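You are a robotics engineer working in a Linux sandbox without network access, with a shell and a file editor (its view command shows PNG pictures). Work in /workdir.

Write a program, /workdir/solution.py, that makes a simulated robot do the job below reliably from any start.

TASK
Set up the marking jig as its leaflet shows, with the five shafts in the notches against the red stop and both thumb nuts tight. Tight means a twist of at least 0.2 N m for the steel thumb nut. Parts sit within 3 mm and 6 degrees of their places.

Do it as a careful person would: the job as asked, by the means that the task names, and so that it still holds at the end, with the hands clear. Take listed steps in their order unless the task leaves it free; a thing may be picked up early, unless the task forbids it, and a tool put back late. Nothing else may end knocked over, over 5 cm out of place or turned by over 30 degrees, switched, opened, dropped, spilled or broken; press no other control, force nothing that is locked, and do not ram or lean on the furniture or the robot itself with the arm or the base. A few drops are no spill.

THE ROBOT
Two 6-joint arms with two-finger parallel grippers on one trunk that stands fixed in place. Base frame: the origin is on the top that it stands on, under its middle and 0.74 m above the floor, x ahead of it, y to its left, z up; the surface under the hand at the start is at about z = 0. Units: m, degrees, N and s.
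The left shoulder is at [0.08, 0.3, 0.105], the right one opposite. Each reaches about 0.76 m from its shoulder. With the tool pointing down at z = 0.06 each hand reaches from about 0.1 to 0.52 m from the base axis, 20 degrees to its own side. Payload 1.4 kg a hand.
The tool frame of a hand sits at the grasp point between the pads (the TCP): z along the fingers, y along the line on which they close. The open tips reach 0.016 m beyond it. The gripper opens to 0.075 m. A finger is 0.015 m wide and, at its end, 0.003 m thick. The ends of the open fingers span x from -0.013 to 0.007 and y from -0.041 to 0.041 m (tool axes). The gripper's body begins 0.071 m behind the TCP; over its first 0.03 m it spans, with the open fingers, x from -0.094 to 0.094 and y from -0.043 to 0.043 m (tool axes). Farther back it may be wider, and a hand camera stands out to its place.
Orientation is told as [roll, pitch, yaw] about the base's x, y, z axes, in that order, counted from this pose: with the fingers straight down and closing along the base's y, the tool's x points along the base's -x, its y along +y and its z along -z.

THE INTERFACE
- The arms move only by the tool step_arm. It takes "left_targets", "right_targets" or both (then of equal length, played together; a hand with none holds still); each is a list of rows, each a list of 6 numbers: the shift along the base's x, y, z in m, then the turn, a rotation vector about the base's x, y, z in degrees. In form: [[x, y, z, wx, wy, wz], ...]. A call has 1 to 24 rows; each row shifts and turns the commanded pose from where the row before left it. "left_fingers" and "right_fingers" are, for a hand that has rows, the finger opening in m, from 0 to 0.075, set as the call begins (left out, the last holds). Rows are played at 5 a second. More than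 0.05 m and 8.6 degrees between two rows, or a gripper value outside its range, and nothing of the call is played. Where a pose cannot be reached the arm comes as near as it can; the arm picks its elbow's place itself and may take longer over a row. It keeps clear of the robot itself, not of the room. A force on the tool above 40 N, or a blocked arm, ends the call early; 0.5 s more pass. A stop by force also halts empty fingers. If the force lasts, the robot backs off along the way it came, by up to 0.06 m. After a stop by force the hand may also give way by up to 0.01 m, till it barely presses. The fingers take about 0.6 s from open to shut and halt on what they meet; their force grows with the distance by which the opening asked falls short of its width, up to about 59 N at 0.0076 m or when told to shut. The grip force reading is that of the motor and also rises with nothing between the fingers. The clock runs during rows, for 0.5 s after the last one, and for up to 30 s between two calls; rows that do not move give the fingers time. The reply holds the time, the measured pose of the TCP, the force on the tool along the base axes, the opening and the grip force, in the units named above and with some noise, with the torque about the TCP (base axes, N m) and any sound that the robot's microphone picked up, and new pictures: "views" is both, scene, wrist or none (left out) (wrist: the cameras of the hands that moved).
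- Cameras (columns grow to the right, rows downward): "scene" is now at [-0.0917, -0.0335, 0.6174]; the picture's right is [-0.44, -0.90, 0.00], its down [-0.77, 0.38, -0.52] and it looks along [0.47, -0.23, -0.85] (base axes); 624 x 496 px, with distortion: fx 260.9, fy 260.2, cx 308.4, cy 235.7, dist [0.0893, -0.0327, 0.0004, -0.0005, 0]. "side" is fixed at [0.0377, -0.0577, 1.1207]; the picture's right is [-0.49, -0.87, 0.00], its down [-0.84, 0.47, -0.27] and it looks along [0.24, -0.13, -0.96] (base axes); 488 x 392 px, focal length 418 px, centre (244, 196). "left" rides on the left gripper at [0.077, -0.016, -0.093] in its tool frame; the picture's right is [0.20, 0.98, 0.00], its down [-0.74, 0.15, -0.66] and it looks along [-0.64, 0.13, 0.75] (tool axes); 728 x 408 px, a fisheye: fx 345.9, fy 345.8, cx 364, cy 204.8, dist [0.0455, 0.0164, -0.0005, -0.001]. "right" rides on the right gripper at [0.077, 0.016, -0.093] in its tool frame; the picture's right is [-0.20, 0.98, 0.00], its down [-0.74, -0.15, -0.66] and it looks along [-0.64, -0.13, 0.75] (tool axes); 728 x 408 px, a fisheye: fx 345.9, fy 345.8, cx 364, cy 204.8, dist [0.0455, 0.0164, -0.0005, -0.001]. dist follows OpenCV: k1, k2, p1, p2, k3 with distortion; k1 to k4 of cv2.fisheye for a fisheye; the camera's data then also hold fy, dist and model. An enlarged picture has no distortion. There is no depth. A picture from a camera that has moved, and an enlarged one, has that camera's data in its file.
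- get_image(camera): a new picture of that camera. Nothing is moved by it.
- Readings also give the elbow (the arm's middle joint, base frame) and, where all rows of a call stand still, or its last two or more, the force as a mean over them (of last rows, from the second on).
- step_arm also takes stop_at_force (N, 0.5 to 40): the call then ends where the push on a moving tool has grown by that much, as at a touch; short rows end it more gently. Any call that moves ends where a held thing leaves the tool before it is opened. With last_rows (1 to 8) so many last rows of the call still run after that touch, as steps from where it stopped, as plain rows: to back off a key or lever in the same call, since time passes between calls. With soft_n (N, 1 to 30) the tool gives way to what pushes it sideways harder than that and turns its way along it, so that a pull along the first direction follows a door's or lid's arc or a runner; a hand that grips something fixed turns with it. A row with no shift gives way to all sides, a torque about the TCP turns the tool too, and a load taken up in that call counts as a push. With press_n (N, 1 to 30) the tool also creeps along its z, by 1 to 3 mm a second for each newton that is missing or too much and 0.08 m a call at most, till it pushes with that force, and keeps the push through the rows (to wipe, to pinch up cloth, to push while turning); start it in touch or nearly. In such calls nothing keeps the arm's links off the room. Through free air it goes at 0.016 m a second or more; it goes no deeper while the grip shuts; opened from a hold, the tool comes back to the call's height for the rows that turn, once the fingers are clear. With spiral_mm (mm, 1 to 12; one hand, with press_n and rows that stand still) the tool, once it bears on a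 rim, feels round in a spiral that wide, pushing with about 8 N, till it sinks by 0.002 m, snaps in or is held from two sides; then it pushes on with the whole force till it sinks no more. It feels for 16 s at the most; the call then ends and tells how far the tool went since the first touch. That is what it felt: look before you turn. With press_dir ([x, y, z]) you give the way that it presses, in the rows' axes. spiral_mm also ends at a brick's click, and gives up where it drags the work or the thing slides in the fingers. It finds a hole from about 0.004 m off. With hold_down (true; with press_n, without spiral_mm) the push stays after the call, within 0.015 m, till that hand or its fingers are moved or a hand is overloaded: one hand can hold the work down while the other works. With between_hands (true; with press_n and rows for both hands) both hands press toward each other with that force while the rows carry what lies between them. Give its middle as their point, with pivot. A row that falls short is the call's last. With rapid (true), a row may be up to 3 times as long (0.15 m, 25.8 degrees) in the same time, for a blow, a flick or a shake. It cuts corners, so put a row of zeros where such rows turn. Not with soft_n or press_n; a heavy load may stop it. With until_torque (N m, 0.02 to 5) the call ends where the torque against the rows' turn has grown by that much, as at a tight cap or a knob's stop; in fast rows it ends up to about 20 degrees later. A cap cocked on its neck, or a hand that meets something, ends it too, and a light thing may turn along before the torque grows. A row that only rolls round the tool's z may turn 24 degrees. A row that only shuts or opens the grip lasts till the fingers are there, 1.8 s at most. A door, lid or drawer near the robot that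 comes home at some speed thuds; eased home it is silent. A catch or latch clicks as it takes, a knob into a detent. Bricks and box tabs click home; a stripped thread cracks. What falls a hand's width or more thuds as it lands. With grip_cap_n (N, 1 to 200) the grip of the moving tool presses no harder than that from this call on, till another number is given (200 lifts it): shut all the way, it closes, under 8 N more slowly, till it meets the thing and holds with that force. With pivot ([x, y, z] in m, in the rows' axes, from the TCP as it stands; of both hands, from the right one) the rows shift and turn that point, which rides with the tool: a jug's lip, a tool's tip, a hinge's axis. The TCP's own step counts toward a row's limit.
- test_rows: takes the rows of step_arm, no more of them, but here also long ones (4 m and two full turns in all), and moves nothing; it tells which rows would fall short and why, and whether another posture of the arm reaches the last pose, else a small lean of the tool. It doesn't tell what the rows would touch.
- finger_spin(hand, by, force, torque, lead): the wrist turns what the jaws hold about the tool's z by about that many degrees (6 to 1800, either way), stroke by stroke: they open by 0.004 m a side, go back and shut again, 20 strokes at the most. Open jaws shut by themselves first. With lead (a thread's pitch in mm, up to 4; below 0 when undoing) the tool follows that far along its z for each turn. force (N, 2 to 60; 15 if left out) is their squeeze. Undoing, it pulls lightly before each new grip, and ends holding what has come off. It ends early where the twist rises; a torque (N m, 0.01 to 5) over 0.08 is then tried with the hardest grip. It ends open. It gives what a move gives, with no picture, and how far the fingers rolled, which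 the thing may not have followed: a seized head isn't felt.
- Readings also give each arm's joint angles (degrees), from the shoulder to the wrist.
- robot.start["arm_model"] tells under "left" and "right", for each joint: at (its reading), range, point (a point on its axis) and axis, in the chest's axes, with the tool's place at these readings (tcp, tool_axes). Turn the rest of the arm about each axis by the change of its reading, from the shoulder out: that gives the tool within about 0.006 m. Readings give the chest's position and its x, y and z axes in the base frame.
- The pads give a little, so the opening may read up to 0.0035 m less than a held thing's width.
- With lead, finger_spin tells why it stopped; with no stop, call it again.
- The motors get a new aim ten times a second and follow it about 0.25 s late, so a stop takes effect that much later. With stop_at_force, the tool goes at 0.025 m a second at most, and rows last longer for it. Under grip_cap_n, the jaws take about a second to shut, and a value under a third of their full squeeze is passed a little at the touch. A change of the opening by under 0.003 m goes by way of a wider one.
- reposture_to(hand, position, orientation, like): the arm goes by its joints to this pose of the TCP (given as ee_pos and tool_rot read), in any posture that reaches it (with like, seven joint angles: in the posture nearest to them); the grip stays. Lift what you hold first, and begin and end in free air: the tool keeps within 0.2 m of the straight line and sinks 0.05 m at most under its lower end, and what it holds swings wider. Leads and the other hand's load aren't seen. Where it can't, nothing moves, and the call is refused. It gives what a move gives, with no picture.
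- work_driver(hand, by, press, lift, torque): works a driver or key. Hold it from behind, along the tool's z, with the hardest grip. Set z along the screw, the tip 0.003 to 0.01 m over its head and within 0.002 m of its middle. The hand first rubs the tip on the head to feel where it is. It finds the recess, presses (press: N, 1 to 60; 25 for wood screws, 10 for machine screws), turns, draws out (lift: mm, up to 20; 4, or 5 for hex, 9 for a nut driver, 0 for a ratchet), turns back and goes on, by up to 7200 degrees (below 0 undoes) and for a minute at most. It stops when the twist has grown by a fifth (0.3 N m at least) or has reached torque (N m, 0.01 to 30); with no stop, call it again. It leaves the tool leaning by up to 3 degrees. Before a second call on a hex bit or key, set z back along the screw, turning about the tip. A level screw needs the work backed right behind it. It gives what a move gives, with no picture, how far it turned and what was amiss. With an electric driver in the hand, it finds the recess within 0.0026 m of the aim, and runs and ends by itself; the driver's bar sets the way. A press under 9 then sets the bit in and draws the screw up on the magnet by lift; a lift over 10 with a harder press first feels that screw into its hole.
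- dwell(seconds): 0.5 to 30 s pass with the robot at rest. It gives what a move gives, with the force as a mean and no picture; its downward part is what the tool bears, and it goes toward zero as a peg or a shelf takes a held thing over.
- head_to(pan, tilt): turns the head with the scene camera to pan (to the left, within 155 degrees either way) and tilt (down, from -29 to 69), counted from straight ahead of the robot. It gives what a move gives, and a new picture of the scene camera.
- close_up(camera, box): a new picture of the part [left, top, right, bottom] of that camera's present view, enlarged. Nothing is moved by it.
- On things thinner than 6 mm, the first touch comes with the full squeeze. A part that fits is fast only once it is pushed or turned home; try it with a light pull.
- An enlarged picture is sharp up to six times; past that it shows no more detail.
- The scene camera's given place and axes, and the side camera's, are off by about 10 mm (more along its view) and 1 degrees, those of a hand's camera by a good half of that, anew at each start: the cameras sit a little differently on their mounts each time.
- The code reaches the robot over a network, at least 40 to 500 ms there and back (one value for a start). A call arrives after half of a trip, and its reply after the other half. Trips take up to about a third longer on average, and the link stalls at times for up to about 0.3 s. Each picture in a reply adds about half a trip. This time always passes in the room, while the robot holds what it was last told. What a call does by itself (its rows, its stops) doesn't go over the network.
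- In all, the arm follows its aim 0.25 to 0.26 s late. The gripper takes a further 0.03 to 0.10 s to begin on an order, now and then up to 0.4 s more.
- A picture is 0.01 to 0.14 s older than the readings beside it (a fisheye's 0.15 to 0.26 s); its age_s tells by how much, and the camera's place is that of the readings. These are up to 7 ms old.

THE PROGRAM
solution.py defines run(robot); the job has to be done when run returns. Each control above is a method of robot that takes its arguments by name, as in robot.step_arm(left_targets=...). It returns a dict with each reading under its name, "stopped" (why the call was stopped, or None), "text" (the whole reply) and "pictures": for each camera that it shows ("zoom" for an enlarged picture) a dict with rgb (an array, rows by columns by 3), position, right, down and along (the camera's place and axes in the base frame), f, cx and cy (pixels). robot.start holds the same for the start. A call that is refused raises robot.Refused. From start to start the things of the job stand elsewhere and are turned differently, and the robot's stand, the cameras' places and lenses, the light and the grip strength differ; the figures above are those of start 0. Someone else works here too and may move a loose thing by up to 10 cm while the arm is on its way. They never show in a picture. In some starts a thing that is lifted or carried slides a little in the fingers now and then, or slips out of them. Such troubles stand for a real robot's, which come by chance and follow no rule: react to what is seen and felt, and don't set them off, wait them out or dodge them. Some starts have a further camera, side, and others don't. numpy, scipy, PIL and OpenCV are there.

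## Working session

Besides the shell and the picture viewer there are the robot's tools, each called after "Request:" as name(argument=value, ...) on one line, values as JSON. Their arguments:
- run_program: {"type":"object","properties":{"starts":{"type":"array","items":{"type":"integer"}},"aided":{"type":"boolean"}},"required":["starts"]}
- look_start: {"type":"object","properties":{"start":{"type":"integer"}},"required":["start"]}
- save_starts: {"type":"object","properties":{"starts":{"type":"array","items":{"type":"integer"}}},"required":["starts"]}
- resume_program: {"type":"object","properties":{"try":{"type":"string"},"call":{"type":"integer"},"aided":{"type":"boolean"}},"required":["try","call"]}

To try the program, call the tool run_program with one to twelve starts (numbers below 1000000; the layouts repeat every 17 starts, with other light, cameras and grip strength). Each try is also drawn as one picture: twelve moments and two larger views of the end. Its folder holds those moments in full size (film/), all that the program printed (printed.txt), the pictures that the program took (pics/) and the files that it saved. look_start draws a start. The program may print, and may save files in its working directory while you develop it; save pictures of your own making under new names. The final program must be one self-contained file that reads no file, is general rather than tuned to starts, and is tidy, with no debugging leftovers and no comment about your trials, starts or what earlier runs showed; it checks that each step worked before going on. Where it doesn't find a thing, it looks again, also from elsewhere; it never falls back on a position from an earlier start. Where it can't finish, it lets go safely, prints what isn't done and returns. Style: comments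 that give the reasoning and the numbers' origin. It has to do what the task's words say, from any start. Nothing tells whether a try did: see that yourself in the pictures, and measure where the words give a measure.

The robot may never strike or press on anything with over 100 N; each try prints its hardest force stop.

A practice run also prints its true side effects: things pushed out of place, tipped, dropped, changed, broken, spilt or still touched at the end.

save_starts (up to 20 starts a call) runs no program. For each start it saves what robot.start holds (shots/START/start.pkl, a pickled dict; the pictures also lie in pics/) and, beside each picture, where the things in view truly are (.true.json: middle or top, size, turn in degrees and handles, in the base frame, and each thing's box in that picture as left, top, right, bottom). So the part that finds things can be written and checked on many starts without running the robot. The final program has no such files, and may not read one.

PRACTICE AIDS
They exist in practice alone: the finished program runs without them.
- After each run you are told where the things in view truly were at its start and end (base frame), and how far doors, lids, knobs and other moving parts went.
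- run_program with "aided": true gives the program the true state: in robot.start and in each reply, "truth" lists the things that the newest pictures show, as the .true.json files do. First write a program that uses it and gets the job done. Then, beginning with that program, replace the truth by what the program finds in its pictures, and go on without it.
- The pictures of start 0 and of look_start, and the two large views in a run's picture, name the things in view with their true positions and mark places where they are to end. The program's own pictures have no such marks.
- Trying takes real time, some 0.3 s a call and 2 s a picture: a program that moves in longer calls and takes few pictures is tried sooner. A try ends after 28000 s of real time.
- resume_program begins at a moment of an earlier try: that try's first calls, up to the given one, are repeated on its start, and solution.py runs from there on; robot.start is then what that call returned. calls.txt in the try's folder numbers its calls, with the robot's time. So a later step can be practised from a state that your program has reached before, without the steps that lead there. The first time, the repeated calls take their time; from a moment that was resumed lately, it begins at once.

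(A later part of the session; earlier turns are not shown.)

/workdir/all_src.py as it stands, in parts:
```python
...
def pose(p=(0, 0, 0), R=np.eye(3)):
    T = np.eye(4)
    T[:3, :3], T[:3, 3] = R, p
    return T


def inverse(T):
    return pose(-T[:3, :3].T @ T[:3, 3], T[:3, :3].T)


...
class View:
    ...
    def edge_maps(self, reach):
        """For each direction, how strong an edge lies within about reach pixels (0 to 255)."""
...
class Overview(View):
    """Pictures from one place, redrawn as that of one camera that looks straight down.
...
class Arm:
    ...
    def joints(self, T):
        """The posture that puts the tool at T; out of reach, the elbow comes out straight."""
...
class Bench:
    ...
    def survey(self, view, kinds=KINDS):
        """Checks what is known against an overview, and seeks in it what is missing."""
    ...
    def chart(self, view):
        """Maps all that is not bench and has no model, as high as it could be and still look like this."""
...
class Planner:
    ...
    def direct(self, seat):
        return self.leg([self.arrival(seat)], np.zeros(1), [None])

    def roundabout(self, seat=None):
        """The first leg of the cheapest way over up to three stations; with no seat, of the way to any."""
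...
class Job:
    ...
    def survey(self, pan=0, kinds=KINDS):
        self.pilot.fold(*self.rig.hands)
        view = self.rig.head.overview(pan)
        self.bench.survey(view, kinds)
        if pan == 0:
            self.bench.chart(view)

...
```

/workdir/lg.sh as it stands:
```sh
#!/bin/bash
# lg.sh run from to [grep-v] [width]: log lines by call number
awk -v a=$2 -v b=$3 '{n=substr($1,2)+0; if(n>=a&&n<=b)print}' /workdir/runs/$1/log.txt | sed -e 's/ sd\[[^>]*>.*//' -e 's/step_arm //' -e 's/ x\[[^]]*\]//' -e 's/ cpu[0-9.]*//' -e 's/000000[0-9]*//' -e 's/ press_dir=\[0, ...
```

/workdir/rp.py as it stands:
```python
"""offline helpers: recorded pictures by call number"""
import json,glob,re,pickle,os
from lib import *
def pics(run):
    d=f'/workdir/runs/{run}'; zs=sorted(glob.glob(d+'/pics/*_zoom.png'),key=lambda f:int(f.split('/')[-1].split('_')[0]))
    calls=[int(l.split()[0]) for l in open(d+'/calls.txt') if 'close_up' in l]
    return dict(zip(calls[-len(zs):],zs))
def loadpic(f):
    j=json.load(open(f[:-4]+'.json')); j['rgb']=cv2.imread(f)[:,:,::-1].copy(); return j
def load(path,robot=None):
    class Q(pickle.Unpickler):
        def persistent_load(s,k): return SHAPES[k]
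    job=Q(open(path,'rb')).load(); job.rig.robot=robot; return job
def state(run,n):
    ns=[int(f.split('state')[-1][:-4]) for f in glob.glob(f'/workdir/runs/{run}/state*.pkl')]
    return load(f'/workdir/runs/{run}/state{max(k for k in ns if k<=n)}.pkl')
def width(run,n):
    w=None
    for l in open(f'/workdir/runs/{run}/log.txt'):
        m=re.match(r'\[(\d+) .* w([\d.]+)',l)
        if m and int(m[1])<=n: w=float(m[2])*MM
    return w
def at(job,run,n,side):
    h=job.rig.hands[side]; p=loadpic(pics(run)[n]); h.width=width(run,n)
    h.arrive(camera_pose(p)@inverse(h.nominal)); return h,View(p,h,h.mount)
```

Request:
run_program(starts=[0,1,2,3,4,5,6,7,8,9,10,11], aided=true)

```text
start 0: the program ran to its end; ended at 1408 s after 702 calls; force stops 0; side effects: none; picture: runs/015_start0/film.png
truly, at the start (base frame, m): jig plate middle [0.31, -0.259, 0.033], turned 85.0 degrees; locating dowel middle [0.392, 0.063, 0.021], turned -90.0 degrees; brass sleeve middle [0.2, -0.19, 0.016], turned -47.0 degrees; notched rail middle [0.176, -0.466, 0.011], turned -101.0 degrees; locating dowel middle [0.448, 0.063, 0.021], turned -90.0 degrees; brass sleeve middle [0.423, -0.124, 0.016], turned 50.0 degrees; notched rail middle [0.325, -0.51, 0.011], turned -111.0 degrees; red stop middle [0.402, -0.536, 0.014], turned -83.0 degrees; clamp bar middle [0.422, -0.271, 0.006], turned -88.0 degrees; steel shaft middle [0.369, 0.157, 0.006], turned 67.0 degrees; steel shaft middle [0.286, 0.032, 0.02], turned -94.0 degrees; steel shaft middle [0.136, 0.019, 0.006], turned -18.0 degrees; steel shaft middle [0.282, -0.032, 0.02], turned -94.0 degrees; steel shaft middle [0.153, -0.124, 0.006], turned 58.0 degrees; steel thumb nut middle [0.368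, -0.097, 0.01], turned 133.0 degrees; steel thumb nut middle [0.451, -0.009, 0.024], turned 157.0 degrees
truly, at the end (base frame, m): jig plate middle [0.31, -0.259, 0.033], turned 85.0 degrees; locating dowel middle [0.253, -0.299, 0.022], turned 119.0 degrees; brass sleeve middle [0.307, -0.363, 0.032], turned -95.0 degrees; notched rail middle [0.291, -0.257, 0.027], turned 85.0 degrees; locating dowel middle [0.26, -0.209, 0.022], turned 53.0 degrees; brass sleeve middle [0.323, -0.155, 0.032], turned 15.0 degrees; notched rail middle [0.339, -0.261, 0.027], turned 85.0 degrees; red stop middle [0.256, -0.254, 0.03], turned 85.0 degrees; clamp bar middle [0.315, -0.26, 0.051], turned -95.0 degrees; steel shaft middle [0.319, -0.195, 0.039], turned -95.0 degrees; steel shaft middle [0.314, -0.259, 0.039], turned -95.0 degrees; steel shaft middle [0.309, -0.323, 0.039], turned -95.0 degrees; steel shaft middle [0.311, -0.291, 0.039], turned -95.0 degrees; steel shaft middle [0.316, -0.227, 0.039], turned -95.0 degrees; steel thumb nut middle [0.307, -0.363, 0.067], turned 44.0 degrees; steel thumb nut middle [0.323, -0.155, 0.067], turned -84.0 degrees
At the nut: the nut is not where it was.
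undone []

start 1: the program did not end by itself; ended at 22 s after 20 calls; force stops 0; side effects: none; picture: runs/015_start1/film.png
truly, at the start (base frame, m): jig plate middle [0.383, -0.01, 0.033], turned 179.0 degrees; locating dowel middle [0.394, 0.365, 0.021], turned -87.0 degrees; brass sleeve middle [0.349, 0.131, 0.016], turned -150.0 degrees; notched rail middle [0.07, -0.155, 0.011], turned 165.0 degrees; locating dowel middle [0.449, 0.367, 0.021], turned -87.0 degrees; brass sleeve middle [0.517, 0.293, 0.016], turned 12.0 degrees; notched rail middle [0.305, -0.206, 0.011], turned 50.0 degrees; red stop middle [0.49, -0.185, 0.014], turned -84.0 degrees; clamp bar middle [0.183, 0.054, 0.006], turned -108.0 degrees; steel shaft middle [0.303, 0.361, 0.02], turned -100.0 degrees; steel shaft middle [0.294, 0.446, 0.006], turned -20.0 degrees; steel shaft middle [0.291, 0.298, 0.02], turned -100.0 degrees; steel shaft middle [0.286, 0.267, 0.02], turned -100.0 degrees; steel shaft middle [0.159, 0.246, 0.006], turned -171.0 degrees; steel thumb nut middle [0.324, 0.191, 0.01], turned -178.0 degrees; steel thumb nut middle [0.448, 0.181, 0.01], turned 167.0 degrees
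truly, at the end (base frame, m): jig plate middle [0.383, -0.01, 0.033], turned 179.0 degrees; locating dowel middle [0.394, 0.365, 0.021], turned -87.0 degrees; brass sleeve middle [0.349, 0.131, 0.016], turned -150.0 degrees; notched rail middle [0.07, -0.155, 0.011], turned 165.0 degrees; locating dowel middle [0.449, 0.367, 0.021], turned -87.0 degrees; brass sleeve middle [0.517, 0.293, 0.016], turned 12.0 degrees; notched rail middle [0.305, -0.206, 0.011], turned 50.0 degrees; red stop middle [0.49, -0.185, 0.014], turned -84.0 degrees; clamp bar middle [0.183, 0.054, 0.006], turned -108.0 degrees; steel shaft middle [0.303, 0.361, 0.02], turned -100.0 degrees; steel shaft middle [0.294, 0.446, 0.006], turned -20.0 degrees; steel shaft middle [0.291, 0.298, 0.02], turned -100.0 degrees; steel shaft middle [0.286, 0.267, 0.02], turned -100.0 degrees; steel shaft middle [0.159, 0.246, 0.006], turned -171.0 degrees; steel thumb nut middle [0.324, 0.191, 0.01], turned -178.0 degrees; steel thumb nut middle [0.448, 0.181, 0.01], turned 167.0 degrees

start 2: the program ran to its end; ended at 231 s after 155 calls; force stops 0; side effects: none; picture: runs/015_start2/film.png
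truly, at the start (base frame, m): jig plate middle [0.325, -0.14, 0.033], turned -90.0 degrees; locating dowel middle [0.392, 0.163, 0.021], turned -90.0 degrees; brass sleeve middle [0.456, -0.085, 0.016], turned -23.0 degrees; notched rail middle [0.177, -0.208, 0.011], turned 115.0 degrees; locating dowel middle [0.448, 0.163, 0.021], turned -90.0 degrees; brass sleeve middle [0.509, 0.218, 0.016], turned 93.0 degrees; notched rail middle [0.201, -0.474, 0.011], turned 103.0 degrees; red stop middle [0.435, -0.396, 0.014], turned 110.0 degrees; clamp bar middle [0.441, -0.14, 0.006], turned 99.0 degrees; steel shaft middle [0.089, 0.067, 0.006], turned -1.0 degrees; steel shaft middle [0.182, 0.238, 0.006], turned -93.0 degrees; steel shaft middle [0.293, 0.1, 0.02], turned -95.0 degrees; steel shaft middle [0.29, 0.068, 0.02], turned -95.0 degrees; steel shaft middle [0.287, 0.036, 0.02], turned -95.0 degrees; steel thumb nut middle [0.381, 0.039, 0.024], turned 57.0 degrees; steel thumb nut middle [0.488, -0.029, 0.01], turned 55.0 degrees
truly, at the end (base frame, m): jig plate middle [0.325, -0.14, 0.033], turned -90.0 degrees; locating dowel middle [0.352, -0.092, 0.02], turned 163.0 degrees; brass sleeve middle [0.456, -0.085, 0.016], turned -23.0 degrees; notched rail middle [0.177, -0.208, 0.011], turned 115.0 degrees; locating dowel middle [0.378, -0.095, 0.022], turned 34.0 degrees; brass sleeve middle [0.509, 0.218, 0.016], turned 93.0 degrees; notched rail middle [0.201, -0.474, 0.011], turned 103.0 degrees; red stop middle [0.435, -0.396, 0.014], turned 110.0 degrees; clamp bar middle [0.441, -0.14, 0.006], turned 99.0 degrees; steel shaft middle [0.089, 0.067, 0.006], turned -1.0 degrees; steel shaft middle [0.182, 0.238, 0.006], turned -93.0 degrees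; steel shaft middle [0.293, 0.1, 0.02], turned -95.0 degrees; steel shaft middle [0.29, 0.068, 0.02], turned -95.0 degrees; steel shaft middle [0.287, 0.036, 0.02], turned -95.0 degrees; steel thumb nut middle [0.381, 0.039, 0.024], turned 57.0 degrees; steel thumb nut middle [0.488, -0.029, 0.01], turned 55.0 degrees
At the dowel: the dowel has shifted too far in the fingers.
At the dowel: no hand can get at a dowel.
At the dowel: no hand can get at a dowel.
At the dowel: no hand can get at a dowel.
At the dowel: no hand can get at a dowel.
At the dowel: no hand can get at a dowel.
At the dowel: no hand can get at a dowel.
At the dowel: no hand can get at a dowel.
undone ['dowel', 'stop', 'rail', 'rail', 'sleeve', 'sleeve', 'shaft', 'shaft', 'shaft', 'shaft', 'shaft', 'bar', 'nut', 'nut']

start 3: the program ran to its end; ended at 273 s after 187 calls; force stops 0; side effects: none; picture: runs/015_start3/film.png
truly, at the start (base frame, m): jig plate middle [0.325, 0.06, 0.033], turned -90.0 degrees; locating dowel middle [0.406, 0.352, 0.021], turned -90.0 degrees; brass sleeve middle [0.331, 0.217, 0.016], turned 122.0 degrees; notched rail middle [0.198, -0.213, 0.011], turned 46.0 degrees; locating dowel middle [0.462, 0.352, 0.021], turned -90.0 degrees; brass sleeve middle [0.5, 0.428, 0.016], turned 71.0 degrees; notched rail middle [0.305, -0.228, 0.011], turned -87.0 degrees; red stop middle [0.381, -0.224, 0.014], turned -98.0 degrees; clamp bar middle [0.452, -0.012, 0.006], turned -92.0 degrees; steel shaft middle [0.346, 0.347, 0.006], turned -173.0 degrees; steel shaft middle [0.28, 0.337, 0.02], turned -90.0 degrees; steel shaft middle [0.232, 0.305, 0.018], turned 93.0 degrees; steel shaft middle [0.28, 0.273, 0.02], turned -90.0 degrees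; steel shaft middle [0.198, 0.071, 0.006], turned -139.0 degrees; steel thumb nut middle [0.389, 0.252, 0.024], turned 170.0 degrees; steel thumb nut middle [0.492, 0.19, 0.011], turned -105.0 degrees
truly, at the end (base frame, m): jig plate middle [0.325, 0.06, 0.033], turned -90.0 degrees; locating dowel middle [0.146, -0.006, 0.017], turned -167.0 degrees; brass sleeve middle [0.331, 0.217, 0.016], turned 122.0 degrees; notched rail middle [0.198, -0.213, 0.011], turned 46.0 degrees; locating dowel middle [0.378, 0.105, 0.022], turned -143.0 degrees; brass sleeve middle [0.5, 0.428, 0.016], turned 71.0 degrees; notched rail middle [0.305, -0.228, 0.011], turned -87.0 degrees; red stop middle [0.381, -0.224, 0.014], turned -98.0 degrees; clamp bar middle [0.452, -0.012, 0.006], turned -92.0 degrees; steel shaft middle [0.346, 0.347, 0.006], turned -173.0 degrees; steel shaft middle [0.28, 0.337, 0.02], turned -90.0 degrees; steel shaft middle [0.232, 0.305, 0.018], turned 93.0 degrees; steel shaft middle [0.28, 0.273, 0.02], turned -90.0 degrees; steel shaft middle [0.198, 0.071, 0.006], turned -139.0 degrees; steel thumb nut middle [0.389, 0.252, 0.024], turned 170.0 degrees; steel thumb nut middle [0.492, 0.19, 0.011], turned -105.0 degrees
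At the dowel: the dowel does not go home.
At the dowel: no hand can get at a dowel.
At the dowel: no hand can get at a dowel.
At the dowel: no hand can get at a dowel.
At the dowel: no hand can get at a dowel.
At the dowel: no hand can get at a dowel.
At the dowel: no hand can get at a dowel.
At the dowel: no hand can get at a dowel.
undone ['dowel', 'stop', 'rail', 'rail', 'sleeve', 'sleeve', 'shaft', 'shaft', 'shaft', 'shaft', 'shaft', 'bar', 'nut', 'nut']

start 4: the program ran to its end; ended at 582 s after 369 calls; force stops 0; side effects: none; picture: runs/015_start4/film.png
truly, at the start (base frame, m): jig plate middle [0.257, 0.047, 0.033], turned 178.0 degrees; locating dowel middle [0.398, 0.398, 0.021], turned -82.0 degrees; brass sleeve middle [0.502, 0.336, 0.016], turned -37.0 degrees; notched rail middle [0.346, -0.199, 0.011], turned 113.0 degrees; locating dowel middle [0.453, 0.405, 0.021], turned -82.0 degrees; brass sleeve middle [0.322, 0.437, 0.016], turned -153.0 degrees; notched rail middle [0.114, -0.139, 0.011], turned -56.0 degrees; red stop middle [0.438, -0.18, 0.014], turned -96.0 degrees; clamp bar middle [0.431, 0.037, 0.006], turned -83.0 degrees; steel shaft middle [0.29, 0.365, 0.02], turned -94.0 degrees; steel shaft middle [0.288, 0.333, 0.02], turned -94.0 degrees; steel shaft middle [0.169, 0.283, 0.006], turned 49.0 degrees; steel shaft middle [0.283, 0.269, 0.02], turned -94.0 degrees; steel shaft middle [0.178, 0.179, 0.006], turned -139.0 degrees; steel thumb nut middle [0.395, 0.243, 0.011], turned 149.0 degrees; steel thumb nut middle [0.469, 0.29, 0.024], turned 98.0 degrees
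truly, at the end (base frame, m): jig plate middle [0.257, 0.047, 0.033], turned 178.0 degrees; locating dowel middle [0.3, -0.009, 0.022], turned -149.0 degrees; brass sleeve middle [0.153, 0.057, 0.032], turned -125.0 degrees; notched rail middle [0.258, 0.076, 0.027], turned 178.0 degrees; locating dowel middle [0.21, -0.004, 0.022], turned -173.0 degrees; brass sleeve middle [0.361, 0.048, 0.032], turned -175.0 degrees; notched rail middle [0.256, 0.028, 0.027], turned 178.0 degrees; red stop middle [0.255, -0.006, 0.03], turned 176.0 degrees; clamp bar middle [0.431, 0.037, 0.006], turned -83.0 degrees; steel shaft middle [0.29, 0.365, 0.02], turned -94.0 degrees; steel shaft middle [0.288, 0.333, 0.02], turned -94.0 degrees; steel shaft middle [0.169, 0.283, 0.006], turned 49.0 degrees; steel shaft middle [0.321, 0.048, 0.039], turned 177.0 degrees; steel shaft middle [0.178, 0.179, 0.006], turned -139.0 degrees; steel thumb nut middle [0.399, 0.241, 0.011], turned 132.0 degrees; steel thumb nut middle [0.469, 0.289, 0.024], turned 98.0 degrees
At the shaft: the left hand is held up.
undone ['shaft', 'shaft', 'shaft', 'shaft', 'shaft', 'bar', 'nut', 'nut']

start 5: the program ran to its end; ended at 994 s after 487 calls; force stops 1, the hardest at 41 N; side effects: none; picture: runs/015_start5/film.png
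truly, at the start (base frame, m): jig plate middle [0.325, -0.24, 0.033], turned -90.0 degrees; locating dowel middle [0.397, 0.065, 0.021], turned -89.0 degrees; brass sleeve middle [0.436, -0.177, 0.016], turned -69.0 degrees; notched rail middle [0.146, -0.447, 0.011], turned -143.0 degrees; locating dowel middle [0.453, 0.065, 0.021], turned -89.0 degrees; brass sleeve middle [0.346, 0.071, 0.016], turned -83.0 degrees; notched rail middle [0.344, -0.478, 0.011], turned -95.0 degrees; red stop middle [0.407, -0.496, 0.014], turned -106.0 degrees; clamp bar middle [0.486, -0.304, 0.006], turned 90.0 degrees; steel shaft middle [0.291, 0.172, 0.006], turned 98.0 degrees; steel shaft middle [0.115, -0.026, 0.006], turned 136.0 degrees; steel shaft middle [0.266, 0.023, 0.02], turned -85.0 degrees; steel shaft middle [0.269, -0.008, 0.02], turned -85.0 degrees; steel shaft middle [0.272, -0.04, 0.02], turned -85.0 degrees; steel thumb nut middle [0.422, -0.059, 0.024], turned -32.0 degrees; steel thumb nut middle [0.512, -0.056, 0.015], turned -22.0 degrees
truly, at the end (base frame, m): jig plate middle [0.325, -0.24, 0.033], turned -90.0 degrees; locating dowel middle [0.378, -0.195, 0.022], turned -14.0 degrees; brass sleeve middle [0.436, -0.177, 0.016], turned -69.0 degrees; notched rail middle [0.146, -0.447, 0.011], turned -143.0 degrees; locating dowel middle [0.378, -0.285, 0.022], turned -121.0 degrees; brass sleeve middle [0.346, 0.071, 0.016], turned -83.0 degrees; notched rail middle [0.166, -0.115, 0.011], turned 63.0 degrees; red stop middle [0.408, -0.421, 0.023], turned -62.0 degrees; clamp bar middle [0.486, -0.304, 0.006], turned 90.0 degrees; steel shaft middle [0.291, 0.172, 0.006], turned 98.0 degrees; steel shaft middle [0.115, -0.026, 0.006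], turned 136.0 degrees; steel shaft middle [0.266, 0.023, 0.02], turned -85.0 degrees; steel shaft middle [0.269, -0.008, 0.02], turned -85.0 degrees; steel shaft middle [0.272, -0.04, 0.02], turned -85.0 degrees; steel thumb nut middle [0.422, -0.058, 0.024], turned -32.0 degrees; steel thumb nut middle [0.512, -0.056, 0.015], turned -22.0 degrees
At the stop: the move was stopped: stopped in row 15 (right hand): the held thing left the tool; the commanded pose is now the measured one.
At the stop: the move was stopped: stopped in row 4 (right hand): the force on the tool passed its limit at 41 N (the readings are from after the stop); the commanded pose is now the measured one.
At the stop: no stop is in sight.
At the stop: no stop is in sight.
At the stop: no stop is in sight.
At the stop: no stop is in sight.
At the stop: no stop is in sight.
undone ['stop', 'rail', 'rail', 'sleeve', 'sleeve', 'shaft', 'shaft', 'shaft', 'shaft', 'shaft', 'bar', 'nut', 'nut']

start 6: the program did not end by itself; ended at 19 s after 20 calls; force stops 0; side effects: none; picture: runs/015_start6/film.png
truly, at the start (base frame, m): jig plate middle [0.325, -0.14, 0.033], turned -90.0 degrees; locating dowel middle [0.371, 0.164, 0.021], turned -86.0 degrees; brass sleeve middle [0.399, 0.205, 0.016], turned -111.0 degrees; notched rail middle [0.168, -0.174, 0.011], turned 99.0 degrees; locating dowel middle [0.427, 0.168, 0.021], turned -86.0 degrees; brass sleeve middle [0.456, 0.092, 0.03], turned -124.0 degrees; notched rail middle [0.197, -0.37, 0.011], turned -51.0 degrees; red stop middle [0.418, -0.447, 0.014], turned -137.0 degrees; clamp bar middle [0.438, -0.128, 0.006], turned -97.0 degrees; steel shaft middle [0.284, 0.258, 0.009], turned -157.0 degrees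; steel shaft middle [0.279, 0.172, 0.02], turned -92.0 degrees; steel shaft middle [0.278, 0.14, 0.02], turned -92.0 degrees; steel shaft middle [0.277, 0.108, 0.02], turned -92.0 degrees; steel shaft middle [0.143, 0.037, 0.006], turned 133.0 degrees; steel thumb nut middle [0.387, 0.057, 0.024], turned 145.0 degrees; steel thumb nut middle [0.435, 0.053, 0.024], turned 94.0 degrees
truly, at the end (base frame, m): jig plate middle [0.325, -0.14, 0.033], turned -90.0 degrees; locating dowel middle [0.371, 0.164, 0.021], turned -86.0 degrees; brass sleeve middle [0.399, 0.205, 0.016], turned -111.0 degrees; notched rail middle [0.168, -0.174, 0.011], turned 99.0 degrees; locating dowel middle [0.427, 0.168, 0.021], turned -86.0 degrees; brass sleeve middle [0.456, 0.092, 0.03], turned -124.0 degrees; notched rail middle [0.197, -0.37, 0.011], turned -51.0 degrees; red stop middle [0.418, -0.447, 0.014], turned -137.0 degrees; clamp bar middle [0.438, -0.128, 0.006], turned -97.0 degrees; steel shaft middle [0.284, 0.258, 0.009], turned -157.0 degrees; steel shaft middle [0.279, 0.172, 0.02], turned -92.0 degrees; steel shaft middle [0.278, 0.14, 0.02], turned -92.0 degrees; steel shaft middle [0.277, 0.108, 0.02], turned -92.0 degrees; steel shaft middle [0.143, 0.037, 0.006], turned 133.0 degrees; steel thumb nut middle [0.387, 0.057, 0.024], turned 145.0 degrees; steel thumb nut middle [0.435, 0.053, 0.024], turned 94.0 degrees

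start 7: the program ran to its end; ended at 355 s after 213 calls; force stops 0; side effects: none; picture: runs/015_start7/film.png
truly, at the start (base frame, m): jig plate middle [0.264, -0.208, 0.033], turned -4.0 degrees; locating dowel middle [0.388, 0.066, 0.021], turned -92.0 degrees; brass sleeve middle [0.443, -0.247, 0.016], turned -65.0 degrees; notched rail middle [0.175, -0.497, 0.011], turned 65.0 degrees; locating dowel middle [0.444, 0.065, 0.021], turned -92.0 degrees; brass sleeve middle [0.414, 0.141, 0.016], turned -34.0 degrees; notched rail middle [0.255, -0.447, 0.011], turned -93.0 degrees; red stop middle [0.412, -0.555, 0.014], turned 95.0 degrees; clamp bar middle [0.265, -0.315, 0.006], turned 175.0 degrees; steel shaft middle [0.225, 0.116, 0.006], turned 108.0 degrees; steel shaft middle [0.082, -0.075, 0.006], turned 171.0 degrees; steel shaft middle [0.28, 0.005, 0.02], turned -90.0 degrees; steel shaft middle [0.218, -0.099, 0.006], turned -103.0 degrees; steel shaft middle [0.28, -0.059, 0.02], turned -90.0 degrees; steel thumb nut middle [0.416, -0.074, 0.024], turned 172.0 degrees; steel thumb nut middle [0.486, -0.113, 0.01], turned -153.0 degrees
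truly, at the end (base frame, m): jig plate middle [0.264, -0.208, 0.033], turned -4.0 degrees; locating dowel middle [0.199, -0.139, 0.02], turned 42.0 degrees; brass sleeve middle [0.443, -0.247, 0.016], turned -65.0 degrees; notched rail middle [0.175, -0.497, 0.011], turned 65.0 degrees; locating dowel middle [0.223, -0.152, 0.022], turned -129.0 degrees; brass sleeve middle [0.414, 0.141, 0.016], turned -34.0 degrees; notched rail middle [0.255, -0.447, 0.011], turned -93.0 degrees; red stop middle [0.412, -0.555, 0.014], turned 95.0 degrees; clamp bar middle [0.265, -0.315, 0.006], turned 175.0 degrees; steel shaft middle [0.225, 0.116, 0.006], turned 108.0 degrees; steel shaft middle [0.082, -0.075, 0.006], turned 171.0 degrees; steel shaft middle [0.28, 0.005, 0.02], turned -90.0 degrees; steel shaft middle [0.34, -0.437, 0.006], turned 60.0 degrees; steel shaft middle [0.28, -0.059, 0.02], turned -90.0 degrees; steel thumb nut middle [0.416, -0.074, 0.024], turned 172.0 degrees; steel thumb nut middle [0.486, -0.113, 0.01], turned -153.0 degrees
At the dowel: the dowel has shifted too far in the fingers.
At the dowel: the dowel is not where it was.
At the dowel: no hand can get at a dowel.
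At the dowel: no hand can get at a dowel.
At the dowel: no hand can get at a dowel.
At the dowel: no hand can get at a dowel.
At the dowel: no hand can get at a dowel.
At the dowel: no hand can get at a dowel.
undone ['dowel', 'stop', 'rail', 'rail', 'sleeve', 'sleeve', 'shaft', 'shaft', 'shaft', 'shaft', 'shaft', 'bar', 'nut', 'nut']

start 8: the program did not end by itself; ended at 20 s after 20 calls; force stops 0; side effects: none; picture: runs/015_start8/film.png
truly, at the start (base frame, m): jig plate middle [0.25, -0.298, 0.033], turned 175.0 degrees; locating dowel middle [0.377, -0.047, 0.021], turned -79.0 degrees; brass sleeve middle [0.393, 0.035, 0.016], turned -128.0 degrees; notched rail middle [0.399, -0.673, 0.011], turned 19.0 degrees; locating dowel middle [0.432, -0.037, 0.021], turned -79.0 degrees; brass sleeve middle [0.217, 0.031, 0.016], turned 120.0 degrees; notched rail middle [0.108, -0.542, 0.011], turned 117.0 degrees; red stop middle [0.305, -0.556, 0.014], turned 18.0 degrees; clamp bar middle [0.46, -0.436, 0.006], turned -83.0 degrees; steel shaft middle [0.211, -0.041, 0.02], turned -107.0 degrees; steel shaft middle [0.201, -0.072, 0.02], turned -107.0 degrees; steel shaft middle [0.192, -0.102, 0.02], turned -107.0 degrees; steel shaft middle [0.182, -0.133, 0.02], turned -107.0 degrees; steel shaft middle [0.173, -0.164, 0.02], turned -107.0 degrees; steel thumb nut middle [0.441, -0.162, 0.024], turned 81.0 degrees; steel thumb nut middle [0.468, -0.243, 0.01], turned -155.0 degrees
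truly, at the end (base frame, m): jig plate middle [0.25, -0.298, 0.033], turned 175.0 degrees; locating dowel middle [0.377, -0.047, 0.021], turned -79.0 degrees; brass sleeve middle [0.393, 0.035, 0.016], turned -128.0 degrees; notched rail middle [0.399, -0.673, 0.011], turned 19.0 degrees; locating dowel middle [0.432, -0.037, 0.021], turned -79.0 degrees; brass sleeve middle [0.217, 0.031, 0.016], turned 120.0 degrees; notched rail middle [0.108, -0.542, 0.011], turned 117.0 degrees; red stop middle [0.305, -0.556, 0.014], turned 18.0 degrees; clamp bar middle [0.46, -0.436, 0.006], turned -83.0 degrees; steel shaft middle [0.211, -0.041, 0.02], turned -107.0 degrees; steel shaft middle [0.201, -0.072, 0.02], turned -107.0 degrees; steel shaft middle [0.192, -0.102, 0.02], turned -107.0 degrees; steel shaft middle [0.182, -0.133, 0.02], turned -107.0 degrees; steel shaft middle [0.173, -0.164, 0.02], turned -107.0 degrees; steel thumb nut middle [0.441, -0.162, 0.024], turned 81.0 degrees; steel thumb nut middle [0.468, -0.243, 0.01], turned -155.0 degrees

start 9: the program ran to its end; ended at 460 s after 214 calls; force stops 0; side effects: none; picture: runs/015_start9/film.png
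truly, at the start (base frame, m): jig plate middle [0.188, 0.045, 0.033], turned -90.0 degrees; locating dowel middle [0.387, 0.401, 0.021], turned -80.0 degrees; brass sleeve middle [0.395, 0.054, 0.016], turned -100.0 degrees; notched rail middle [0.117, -0.136, 0.011], turned 14.0 degrees; locating dowel middle [0.442, 0.411, 0.021], turned -80.0 degrees; brass sleeve middle [0.468, -0.068, 0.016], turned -68.0 degrees; notched rail middle [0.35, 0.009, 0.011], turned -95.0 degrees; red stop middle [0.495, -0.257, 0.014], turned 21.0 degrees; clamp bar middle [0.436, -0.042, 0.006], turned 87.0 degrees; steel shaft middle [0.285, 0.421, 0.006], turned -123.0 degrees; steel shaft middle [0.28, 0.337, 0.02], turned -90.0 degrees; steel shaft middle [0.18, 0.344, 0.006], turned -154.0 degrees; steel shaft middle [0.28, 0.273, 0.02], turned -90.0 degrees; steel shaft middle [0.361, 0.151, 0.006], turned -100.0 degrees; steel thumb nut middle [0.342, 0.289, 0.01], turned 173.0 degrees; steel thumb nut middle [0.456, 0.165, 0.01], turned -30.0 degrees
truly, at the end (base frame, m): jig plate middle [0.188, 0.045, 0.033], turned -90.0 degrees; locating dowel middle [0.267, 0.087, 0.012], turned -88.0 degrees; brass sleeve middle [0.395, 0.054, 0.016], turned -100.0 degrees; notched rail middle [0.117, -0.136, 0.011], turned 14.0 degrees; locating dowel middle [0.297, 0.046, 0.004], turned -127.0 degrees; brass sleeve middle [0.468, -0.068, 0.016], turned -68.0 degrees; notched rail middle [0.263, -0.175, 0.011], turned -150.0 degrees; red stop middle [0.495, -0.257, 0.014], turned 21.0 degrees; clamp bar middle [0.436, -0.042, 0.006], turned 87.0 degrees; steel shaft middle [0.285, 0.421, 0.006], turned -123.0 degrees; steel shaft middle [0.28, 0.337, 0.02], turned -90.0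 degrees; steel shaft middle [0.18, 0.344, 0.006], turned -154.0 degrees; steel shaft middle [0.28, 0.273, 0.02], turned -90.0 degrees; steel shaft middle [0.361, 0.151, 0.006], turned -100.0 degrees; steel thumb nut middle [0.342, 0.289, 0.01], turned 173.0 degrees; steel thumb nut middle [0.456, 0.165, 0.01], turned -30.0 degrees
At the dowel: the dowel does not go home.
At the dowel: the dowel is not in its seat.
At the dowel: the fingers are 0 mm apart on the dowel.
At the dowel: no hand can get at a dowel.
At the dowel: no hand can get at a dowel.
At the dowel: no hand can get at a dowel.
undone ['dowel', 'dowel', 'stop', 'rail', 'rail', 'sleeve', 'sleeve', 'shaft', 'shaft', 'shaft', 'shaft', 'shaft', 'bar', 'nut', 'nut']

start 10: the program ran to its end; ended at 492 s after 294 calls; force stops 0; side effects: none; picture: runs/015_start10/film.png
truly, at the start (base frame, m): jig plate middle [0.275, -0.09, 0.033], turned -90.0 degrees; locating dowel middle [0.365, 0.24, 0.021], turned -103.0 degrees; brass sleeve middle [0.143, -0.105, 0.016], turned 101.0 degrees; notched rail middle [0.068, -0.136, 0.011], turned -100.0 degrees; locating dowel middle [0.419, 0.227, 0.021], turned -103.0 degrees; brass sleeve middle [0.182, -0.06, 0.016], turned 30.0 degrees; notched rail middle [0.373, -0.428, 0.011], turned 94.0 degrees; red stop middle [0.222, -0.321, 0.014], turned -77.0 degrees; clamp bar middle [0.417, -0.115, 0.006], turned -82.0 degrees; steel shaft middle [0.021, 0.136, 0.006], turned -63.0 degrees; steel shaft middle [0.18, 0.287, 0.006], turned 124.0 degrees; steel shaft middle [0.229, 0.155, 0.02], turned -90.0 degrees; steel shaft middle [0.23, 0.123, 0.02], turned -90.0 degrees; steel shaft middle [0.23, 0.091, 0.02], turned -90.0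 degrees; steel thumb nut middle [0.298, 0.17, 0.01], turned 0.0 degrees; steel thumb nut middle [0.413, 0.153, 0.024], turned -27.0 degrees
truly, at the end (base frame, m): jig plate middle [0.275, -0.09, 0.033], turned -90.0 degrees; locating dowel middle [0.328, -0.045, 0.022], turned -126.0 degrees; brass sleeve middle [0.143, -0.105, 0.016], turned 101.0 degrees; notched rail middle [0.222, -0.079, 0.024], turned -85.0 degrees; locating dowel middle [0.328, -0.135, 0.022], turned 11.0 degrees; brass sleeve middle [0.115, 0.082, 0.016], turned 120.0 degrees; notched rail middle [0.294, -0.09, 0.027], turned -90.0 degrees; red stop middle [0.328, -0.09, 0.03], turned 90.0 degrees; clamp bar middle [0.417, -0.115, 0.006], turned -82.0 degrees; steel shaft middle [0.021, 0.136, 0.006], turned -63.0 degrees; steel shaft middle [0.18, 0.287, 0.006], turned 124.0 degrees; steel shaft middle [0.229, 0.155, 0.02], turned -90.0 degrees; steel shaft middle [0.23, 0.123, 0.02], turned -90.0 degrees; steel shaft middle [0.23, 0.091, 0.02], turned -90.0 degrees; steel thumb nut middle [0.298, 0.17, 0.01], turned 0.0 degrees; steel thumb nut middle [0.413, 0.153, 0.024], turned -28.0 degrees
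At the dowel: the left hand is held up.
At the rail: the right hand is held up.
At the rail: no hand can get at a rail.
At the rail: no hand can get at a rail.
At the rail: no hand can get at a rail.
At the rail: no hand can get at a rail.
At the rail: no hand can get at a rail.
undone ['rail', 'sleeve', 'sleeve', 'shaft', 'shaft', 'shaft', 'shaft', 'shaft', 'bar', 'nut', 'nut']

start 11: the program did not end by itself; ended at 16 s after 20 calls; force stops 0; side effects: none; picture: runs/015_start11/film.png
truly, at the start (base frame, m): jig plate middle [0.325, -0.14, 0.033], turned -90.0 degrees; locating dowel middle [0.38, 0.157, 0.021], turned -88.0 degrees; brass sleeve middle [0.235, -0.061, 0.016], turned 166.0 degrees; notched rail middle [0.223, -0.429, 0.011], turned 97.0 degrees; locating dowel middle [0.436, 0.159, 0.021], turned -88.0 degrees; brass sleeve middle [0.516, 0.226, 0.016], turned -137.0 degrees; notched rail middle [0.288, -0.415, 0.011], turned -90.0 degrees; red stop middle [0.389, -0.357, 0.014], turned -90.0 degrees; clamp bar middle [0.44, -0.257, 0.006], turned 98.0 degrees; steel shaft middle [0.106, 0.141, 0.006], turned -45.0 degrees; steel shaft middle [0.28, 0.123, 0.02], turned -90.0 degrees; steel shaft middle [0.28, 0.091, 0.02], turned -90.0 degrees; steel shaft middle [0.28, 0.059, 0.02], turned -90.0 degrees; steel shaft middle [0.125, -0.016, 0.006], turned 17.0 degrees; steel thumb nut middle [0.385, 0.041, 0.024], turned 92.0 degrees; steel thumb nut middle [0.46, 0.031, 0.024], turned 10.0 degrees
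truly, at the end (base frame, m): jig plate middle [0.325, -0.14, 0.033], turned -90.0 degrees; locating dowel middle [0.38, 0.157, 0.021], turned -88.0 degrees; brass sleeve middle [0.235, -0.061, 0.016], turned 166.0 degrees; notched rail middle [0.223, -0.429, 0.011], turned 97.0 degrees; locating dowel middle [0.436, 0.159, 0.021], turned -88.0 degrees; brass sleeve middle [0.516, 0.226, 0.016], turned -137.0 degrees; notched rail middle [0.288, -0.415, 0.011], turned -90.0 degrees; red stop middle [0.389, -0.357, 0.014], turned -90.0 degrees; clamp bar middle [0.44, -0.257, 0.006], turned 98.0 degrees; steel shaft middle [0.106, 0.141, 0.006], turned -45.0 degrees; steel shaft middle [0.28, 0.123, 0.02], turned -90.0 degrees; steel shaft middle [0.28, 0.091, 0.02], turned -90.0 degrees; steel shaft middle [0.28, 0.059, 0.02], turned -90.0 degrees; steel shaft middle [0.125, -0.016, 0.006], turned 17.0 degrees; steel thumb nut middle [0.385, 0.041, 0.024], turned 92.0 degrees; steel thumb nut middle [0.46, 0.031, 0.024], turned 10.0 degrees
```

```bash
cd /workdir; tail -2 runs/015_start1/log.txt | cut -c1-200; cat runs/015_start1/printed.txt; dmesg 2>/dev/null | tail -3; cat /sys/fs/cgroup/memory.events 2>/dev/null; cat /sys/fs/cgroup/memory.max; cat >> rp.py <<'E'
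def overview(job,run,n):
    """the head overview whose last tile is call n"""
    P=pics(run); head=job.rig.head
    return Overview([loadpic(P[k]) for k in range(n-9,n+1)],head,inverse(head.read))
E
cat > t31.py <<'E'
from rp import *
import resource,time,tracemalloc
job=state('015_start0',21); b=job.bench; b.things=[]; b.belief.members=b.belief.members[:3]
def m(t): print(t,resource.getrusage(0).ru_maxrss//1024,[x>>20 for x in tracemalloc.get_traced_memory()],round(time.process_time(),1)); tracemalloc.reset_peak()
tracemalloc.start(); m('0'); v=overview(job,'015_start0',20); m('ov'); print(v.size); v.colours; m('col'); v.edge_maps(4); m('maps')
for k in KINDS: b.survey(v,[k]); m(k)
b.chart(v); m('chart'); del v; P=Planner(b,b.all('shaft')[0]); P.direct(SEATS[8]); m('direct'); P.roundabout(SEATS[8]); m('round')
E
OMP_NUM_THREADS=1 python3 t31.py
```

```text
[10 16s]   . head_to pan=0 tilt=60 
[20 16s]     cand plate 0.73 s0.75 [372 -5 14] z[0.00 0.00 1.00]
0 82 [0, 0] 0.5
ov 331 [88, 214] 2.0
[2285 1100]
col 331 [105, 198] 2.2
maps 383 [163, 268] 3.0
plate 388 [192, 227] 15.3
board 388 [192, 220] 23.5
rack 389 [192, 217] 32.4
leaflet 400 [192, 283] 37.1
bar 400 [192, 222] 38.2
stop 400 [192, 210] 39.6
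rail 409 [192, 231] 65.0
shaft 461 [192, 332] 88.0
sleeve 461 [192, 241] 90.3
nut 461 [193, 253] 118.5
dowel 461 [193, 253] 122.5
chart 461 [194, 208] 122.6
direct 461 [10, 194] 122.8
round 461 [10, 43] 123.7cat: /sys/fs/cgroup/memory.max: No such file or directory
```

```bash
cd /workdir; for s in 2 7; do echo == $s; n=$(grep -m1 TROUBLE runs/015_start$s/log.txt | sed 's/\[\([0-9]*\) .*/\1/'); grep "LEG" runs/015_start$s/log.txt | head -5| cut -c1-130;  ./lg.sh 015_start$s $((n-14)) $n ' see [^d]\|orient\| see dowel ' 215; done
```

```text
== 2
[20 14s] LEG dowel left cost0.6 last=True from[391 142 21] tilt15 to[376 -116 21] tilt15 grip[1 -1 18] cpu91
[61 79s] LEG dowel left cost0.7 last=True from[448 141 20] tilt15 to[375 -116 22] tilt15 grip[1 -0 18] cpu99
[29] . f=0.0 l3 ->[394.6 164.3 38.9][1.5 15.7 46.4] F[0 -0 0] M[-0.02 0.01 0.00] w6.6 
[30] .  l5[-0.0 -1.4 19.4 0.0 0.1 -0.0] ->[394.1 163.9 55.4][1.5 15.7 46.3] F[0 -0 -1] M[-0.03 -0.06 0.00] w6.6 
[31] .  l2[0.3 -0.1 8.3 0.0 0.1 0.2] ->[393.8 163.4 65.8][1.6 15.7 46.4] F[1 1 -1] M[-0.05 -0.09 -0.06] w6.6 
[32] see dowel* s0.66 n39 z2.5 off[-1.4 -4.3 -1.3 -7.9 5.2 0.7]
[32] INSERT
[32] look tool[394.2 143.5 64.3] held[0.5 -1.6 19.1] z[0.10 0.04 -0.99] dowel@plate[-300.0 66.3 47.1] z[-0.130 0.093 0.987] TRUE[-302.0 67.0 48.0] tilt0
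[33] .  l10[-15.6 -256.2 19.2 3.8 -6.8 21.9] ->[377.9 -93.2 89.6][-1.9 9.6 67.6] F[-1 2 -1] M[-0.03 0.02 0.00] w6.6 
[34] see dowel* s0.30 n37 z0.7 off[-0.1 0.0 -0.2 -0.8 0.0 0.0]
[34] look tool[374.4 -114.2 85.3] held[0.7 -1.6 18.9] z[0.10 0.04 -0.99] dowel@plate[-42.4 52.1 67.3] z[-0.077 -0.058 0.995] TRUE[-45.0 52.0 69.0] tilt7
[35] .  l4[1.3 1.8 -30.4 4.6 3.6 0.7] ->[380.1 -92.4 59.4][2.6 6.6 69.1] F[-2 -0 0] M[-0.05 0.00 -0.04] w6.6 
[36] see dowel* s0.65 n39 z1.4 off[-1.2 -2.4 0.6 -7.9 3.0 0.5]
[36] look tool[377.4 -113.1 55.0] held[3.4 -1.5 18.6] z[-0.05 0.05 -1.00] dowel@plate[-42.6 53.4 37.4] z[-0.138 0.045 0.989] TRUE[-48.0 54.0 38.0] tilt10
[37] .  l3[-3.1 2.1 -1.7 8.1 -2.5 -0.7] ->[377.0 -88.8 55.5][2.4 1.6 69.1] F[1 1 0] M[-0.01 0.00 -0.02] w6.6 
[38] .  l2[1.0 -0.9 3.0 3.3 -0.5 -0.7] ->[377.0 -88.8 55.4][2.4 1.6 69.1] F[0 0 1] M[-0.07 -0.02 -0.01] w6.6 
[39] .  l2[1.8 -0.5 3.4 3.1 -0.4 -0.7] ->[376.5 -88.0 55.0][2.4 1.1 69.0] F[1 -1 -1] M[-0.05 0.02 -0.01] w6.6 
[40] .  l2[2.2 -1.2 3.7 2.7 -0.3 -0.6] ->[376.5 -88.1 55.0][2.4 1.1 69.0] F[-0 -0 -1] M[-0.02 0.00 -0.01] w6.6 
[41] .  l2[2.3 -1.2 3.7 2.6 -0.2 -0.6] ->[375.3 -86.8 54.5][2.7 0.5 69.0] F[-1 2 -1] M[-0.08 0.01 -0.01] w6.6 
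[42] .  l2[3.4 -2.4 4.1 2.0 -0.3 -0.5] ->[375.2 -86.7 54.2][2.3 0.3 69.0] F[-6 7 -2] M[-0.07 -0.05 -0.04] w6.6 
[43] .  l2[3.7 -2.7 4.4 2.0 0.2 -0.4] ->[375.4 -86.9 54.4][2.3 0.4 69.0] F[-1 1 0] M[-0.03 -0.02 -0.03] w6.6 
[43] TROUBLE the dowel has shifted too far in the fingers
[43] RECOVER
[43] SAVED recover
[43] UNLOAD
== 7
[20 14s] LEG dowel left cost0.2 last=True from[370 73 21] tilt7 to[206 -146 22] tilt7 grip[1 2 18] cpu87
[59 73s] LEG dowel right cost0.0 last=True from[195 -139 33] tilt2 to[206 -146 22] tilt0 grip[-1 1 18] cpu93
[75 98s] LEG dowel left cost0.7 last=True from[426 72 21] tilt14 to[206 -146 22] tilt15 grip[1 2 24] cpu100
[135 234s] LEG shaft right cost0.2 last=False from[200 -93 6] tilt2 to[320 -430 6] tilt0 grip[-11 -0 1] cpu108
[27] . f=0.0 l3 ->[388.1 76.3 39.2][-2.4 -4.2 -40.9] F[-2 0 1] M[0.03 -0.05 0.00] w6.2 
[28] .  l5[0.6 -0.2 25.0 -0.3 -0.4 -0.0] ->[387.5 75.9 56.3][-2.5 -3.8 -41.0] F[2 -1 -0] M[0.06 0.01 -0.01] w6.5 
[29] .  l2[0.7 1.1 6.7 -0.0 -0.2 0.2] ->[388.8 77.4 62.3][-2.4 -3.8 -40.8] F[0 -1 -1] M[0.00 0.01 0.01] w6.5 
[30] see dowel* s0.51 n30 z1.2 off[-0.6 0.3 -0.5 -0.4 0.9 -0.0]
[30] INSERT
[30] look tool[369.3 74.8 62.2] held[0.6 0.0 19.0] z[-0.14 0.01 -0.99] dowel@plate[103.1 283.9 44.2] z[0.022 -0.004 1.000] TRUE[105.5 283.0 44.0] tilt0
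[31] .  l11[-163.4 -211.9 26.2 -3.2 -2.9 14.3] ->[225.0 -134.7 94.8][-4.0 -8.5 -26.3] F[-1 3 -2] M[-0.05 0.06 -0.06] w6.5 
[32] see dowel* s0.63 n26 z1.1 off[0.1 0.1 0.4 -0.4 -0.6 0.1]
[32] look tool[200.3 -142.6 91.4] held[0.5 0.2 18.6] z[-0.13 0.01 -0.99] dowel@plate[-48.1 53.4 73.2] z[-0.045 0.109 0.993] TRUE[-47.9 53.8 73.0] tilt6
[33] .  l4[3.3 -2.9 -34.4 6.3 2.2 -0.2] ->[228.1 -138.2 61.7][0.6 -4.1 -26.9] F[1 -1 1] M[-0.02 0.00 -0.03] w6.5 
[34] see dowel* s0.81 n25 z0.3 off[-0.0 0.0 0.1 0.1 -0.2 0.0]
[34] look tool[203.1 -146.4 56.4] held[0.5 0.2 18.4] z[-0.12 0.01 -0.99] dowel@plate[-45.7 51.9 38.1] z[-0.011 0.005 1.000] TRUE[-44.7 52.0 38.0] tilt1
[35] .  l2[3.0 1.3 -0.7 0.1 0.8 0.1] ->[230.7 -135.5 57.4][0.8 -3.5 -26.9] F[1 -2 1] M[0.04 -0.05 -0.01] w6.5 
[36] .  l2[-2.1 -3.7 5.6 -0.6 -0.2 0.1] ->[230.7 -135.5 57.4][0.9 -3.5 -26.9] F[0 -1 0] M[-0.02 0.01 0.03] w6.5 
[37] .  l2[-0.2 -2.1 4.2 -0.5 -0.1 -0.1] ->[230.8 -135.4 57.6][0.7 -3.5 -26.8] F[1 -2 -0] M[0.06 0.00 0.01] w6.5 
[38] .  l2[0.7 -1.8 4.0 -0.3 -0.1 -0.0] ->[231.0 -136.2 61.3][0.3 -3.7 -26.9] F[-1 1 -1] M[0.02 -0.05 -0.01] w6.5 
[39] .  l2[0.5 -1.1 0.7 0.1 -0.1 0.2] ->[231.0 -136.2 61.4][0.3 -3.7 -26.9] F[-1 0 0] M[0.00 0.00 0.02] w6.5 
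[40] .  l2[0.5 -1.0 0.3 0.1 -0.0 0.1] ->[230.9 -136.7 61.8][0.2 -4.0 -26.6] F[3 -8 2] M[0.05 0.02 -0.03] w6.5 
[41] .  l2[-0.2 -0.8 -0.2 0.4 0.3 -0.0] ->[230.5 -136.0 60.5][0.2 -3.7 -26.6] F[-4 9 -3] M[-0.02 -0.08 0.02] w6.5 
[41] TROUBLE the dowel has shifted too far in the fingers
[41] RECOVER
[41] SAVED recover
[41] UNLOAD
```

```bash
cd /workdir; cat > q.py <<'E'
from rp import *
import sys
def Q(side,p,r): return Arm(side).joints(pose(np.array(p)*MM,Rotation.from_euler('xyz',r,degrees=True).as_matrix())@DOWN)/DEG
if __name__=='__main__':
    print(Q(1,[230.7,-135.5,57.4],[0.8,-3.5,-26.9]),Q(1,[231.0,-136.2,61.4],[0.3,-3.7,-26.9]),Q(1,[377,-88.8,55.5],[2.4,1.6,69.1]))
    for r,n in (('015_start7',41),('015_start2',43),('015_start0',700),('015_start4',300),('015_start10',290)):
        j=state(r,n)
        for h in j.rig.hands: print(r,h.name,h.errors[:10]/DEG,h.errors[10:13]*1e3,h.errors[13:15]/DEG)
E
python3 q.py; cat > crops.py <<'E'
"""crops.py out x0 y0 w h scale cols run:n ... (overlay pictures)"""
import sys,cv2,numpy as np,os
x0,y0,w,h=map(int,sys.argv[1:5]); s=float(sys.argv[5]); cols=int(sys.argv[6]); ims=[]
for a in sys.argv[7:]:
    r,ns=a.split(':')
    for n in ns.split(','):
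        if n.endswith('r'):
            from rp import pics; im=cv2.imread(pics(r)[int(n[:-1])]); im=(255*(im/255.)**0.75).astype('u1')
        else: im=cv2.imread(f'/workdir/runs/{r}/k{int(n):04d}.jpg')
        im=cv2.resize(im[y0:y0+h,x0:x0+w],None,fx=s,fy=s,interpolation=cv2.INTER_CUBIC); cv2.putText(im,f"{r.split('start')[1]}:{n}",(4,16),0,.55,(0,255,255),2); ims.append(im)
while len(ims)%cols: ims.append(ims[0]*0)
cv2.imwrite('/workdir/v/m1.png',np.vstack([np.hstack(ims[i:i+cols]) for i in range(0,len(ims),cols)]))
E
python3 -c "
import cv2; print(cv2.imread('/workdir/runs/015_start2/k0032.jpg').shape)"; python3 crops.py 280 190 180 170 2 4 015_start2:32,32r,34,34r,36,36r 015_start7:30,30r,34,34r 015_start3:32r 015_start9:32r 2>&1 | tail -1
```

```text
[-66.2   59.42  30.42  87.96   2.84  39.27] [-66.11  59.28  29.72  88.32   2.57  39.16] [-45.42  55.96  38.32  87.24  -2.45 114.45]
015_start7 left [-0.52  0.2   0.27 -3.22  1.43  0.6   0.26 -0.01 -0.04 -0.23] [-28.74   4.62   1.03] [ 0.31 -0.86]
015_start7 right [0. 0. 0. 0. 0. 0. 0. 0. 0. 0.] [0. 0. 0.] [0. 0.]
015_start2 left [-0.67  0.33  0.58 -0.98  0.36 -2.33  0.46  0.35  0.33  0.16] [  2.49 -19.5    1.68] [-0.2  -0.96]
015_start2 right [0. 0. 0. 0. 0. 0. 0. 0. 0. 0.] [0. 0. 0.] [0. 0.]
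015_start0 left [-0.62  0.23  0.39 -3.29 -0.61  2.91  0.08  0.16 -0.05 -0.08] [-5.69 -7.31  2.73] [-0.57 -0.18]
015_start0 right [ 0.08  0.88  0.34  4.15 -1.51  0.1   0.27 -0.    0.28  0.13] [21.72 -4.98 -2.66] [ 0.4  -1.36]
015_start4 left [ 0.27  0.82 -0.4   0.87  1.67  0.58  0.28  0.21  0.44  0.11] [-2.85  3.51 -0.24] [ 0.25 -0.96]
015_start4 right [ 1.09 -0.18  1.36  2.22 -1.79 -2.35  0.21  0.14  0.29  0.04] [18.09  5.56  3.41] [-0.2  -0.26]
015_start10 left [-0.04  0.32  0.61 -4.02  0.12 -0.08  0.13 -0.11  0.12 -0.05] [-18.02  -2.88   5.73] [ 0.44 -0.26]
015_start10 right [-0.2   0.2   0.72 -1.84  0.23 -3.28  0.28  0.49  1.11  0.29] [-10.56  -5.76   3.73] [-0.01 -0.78]
(728, 728, 3)
```

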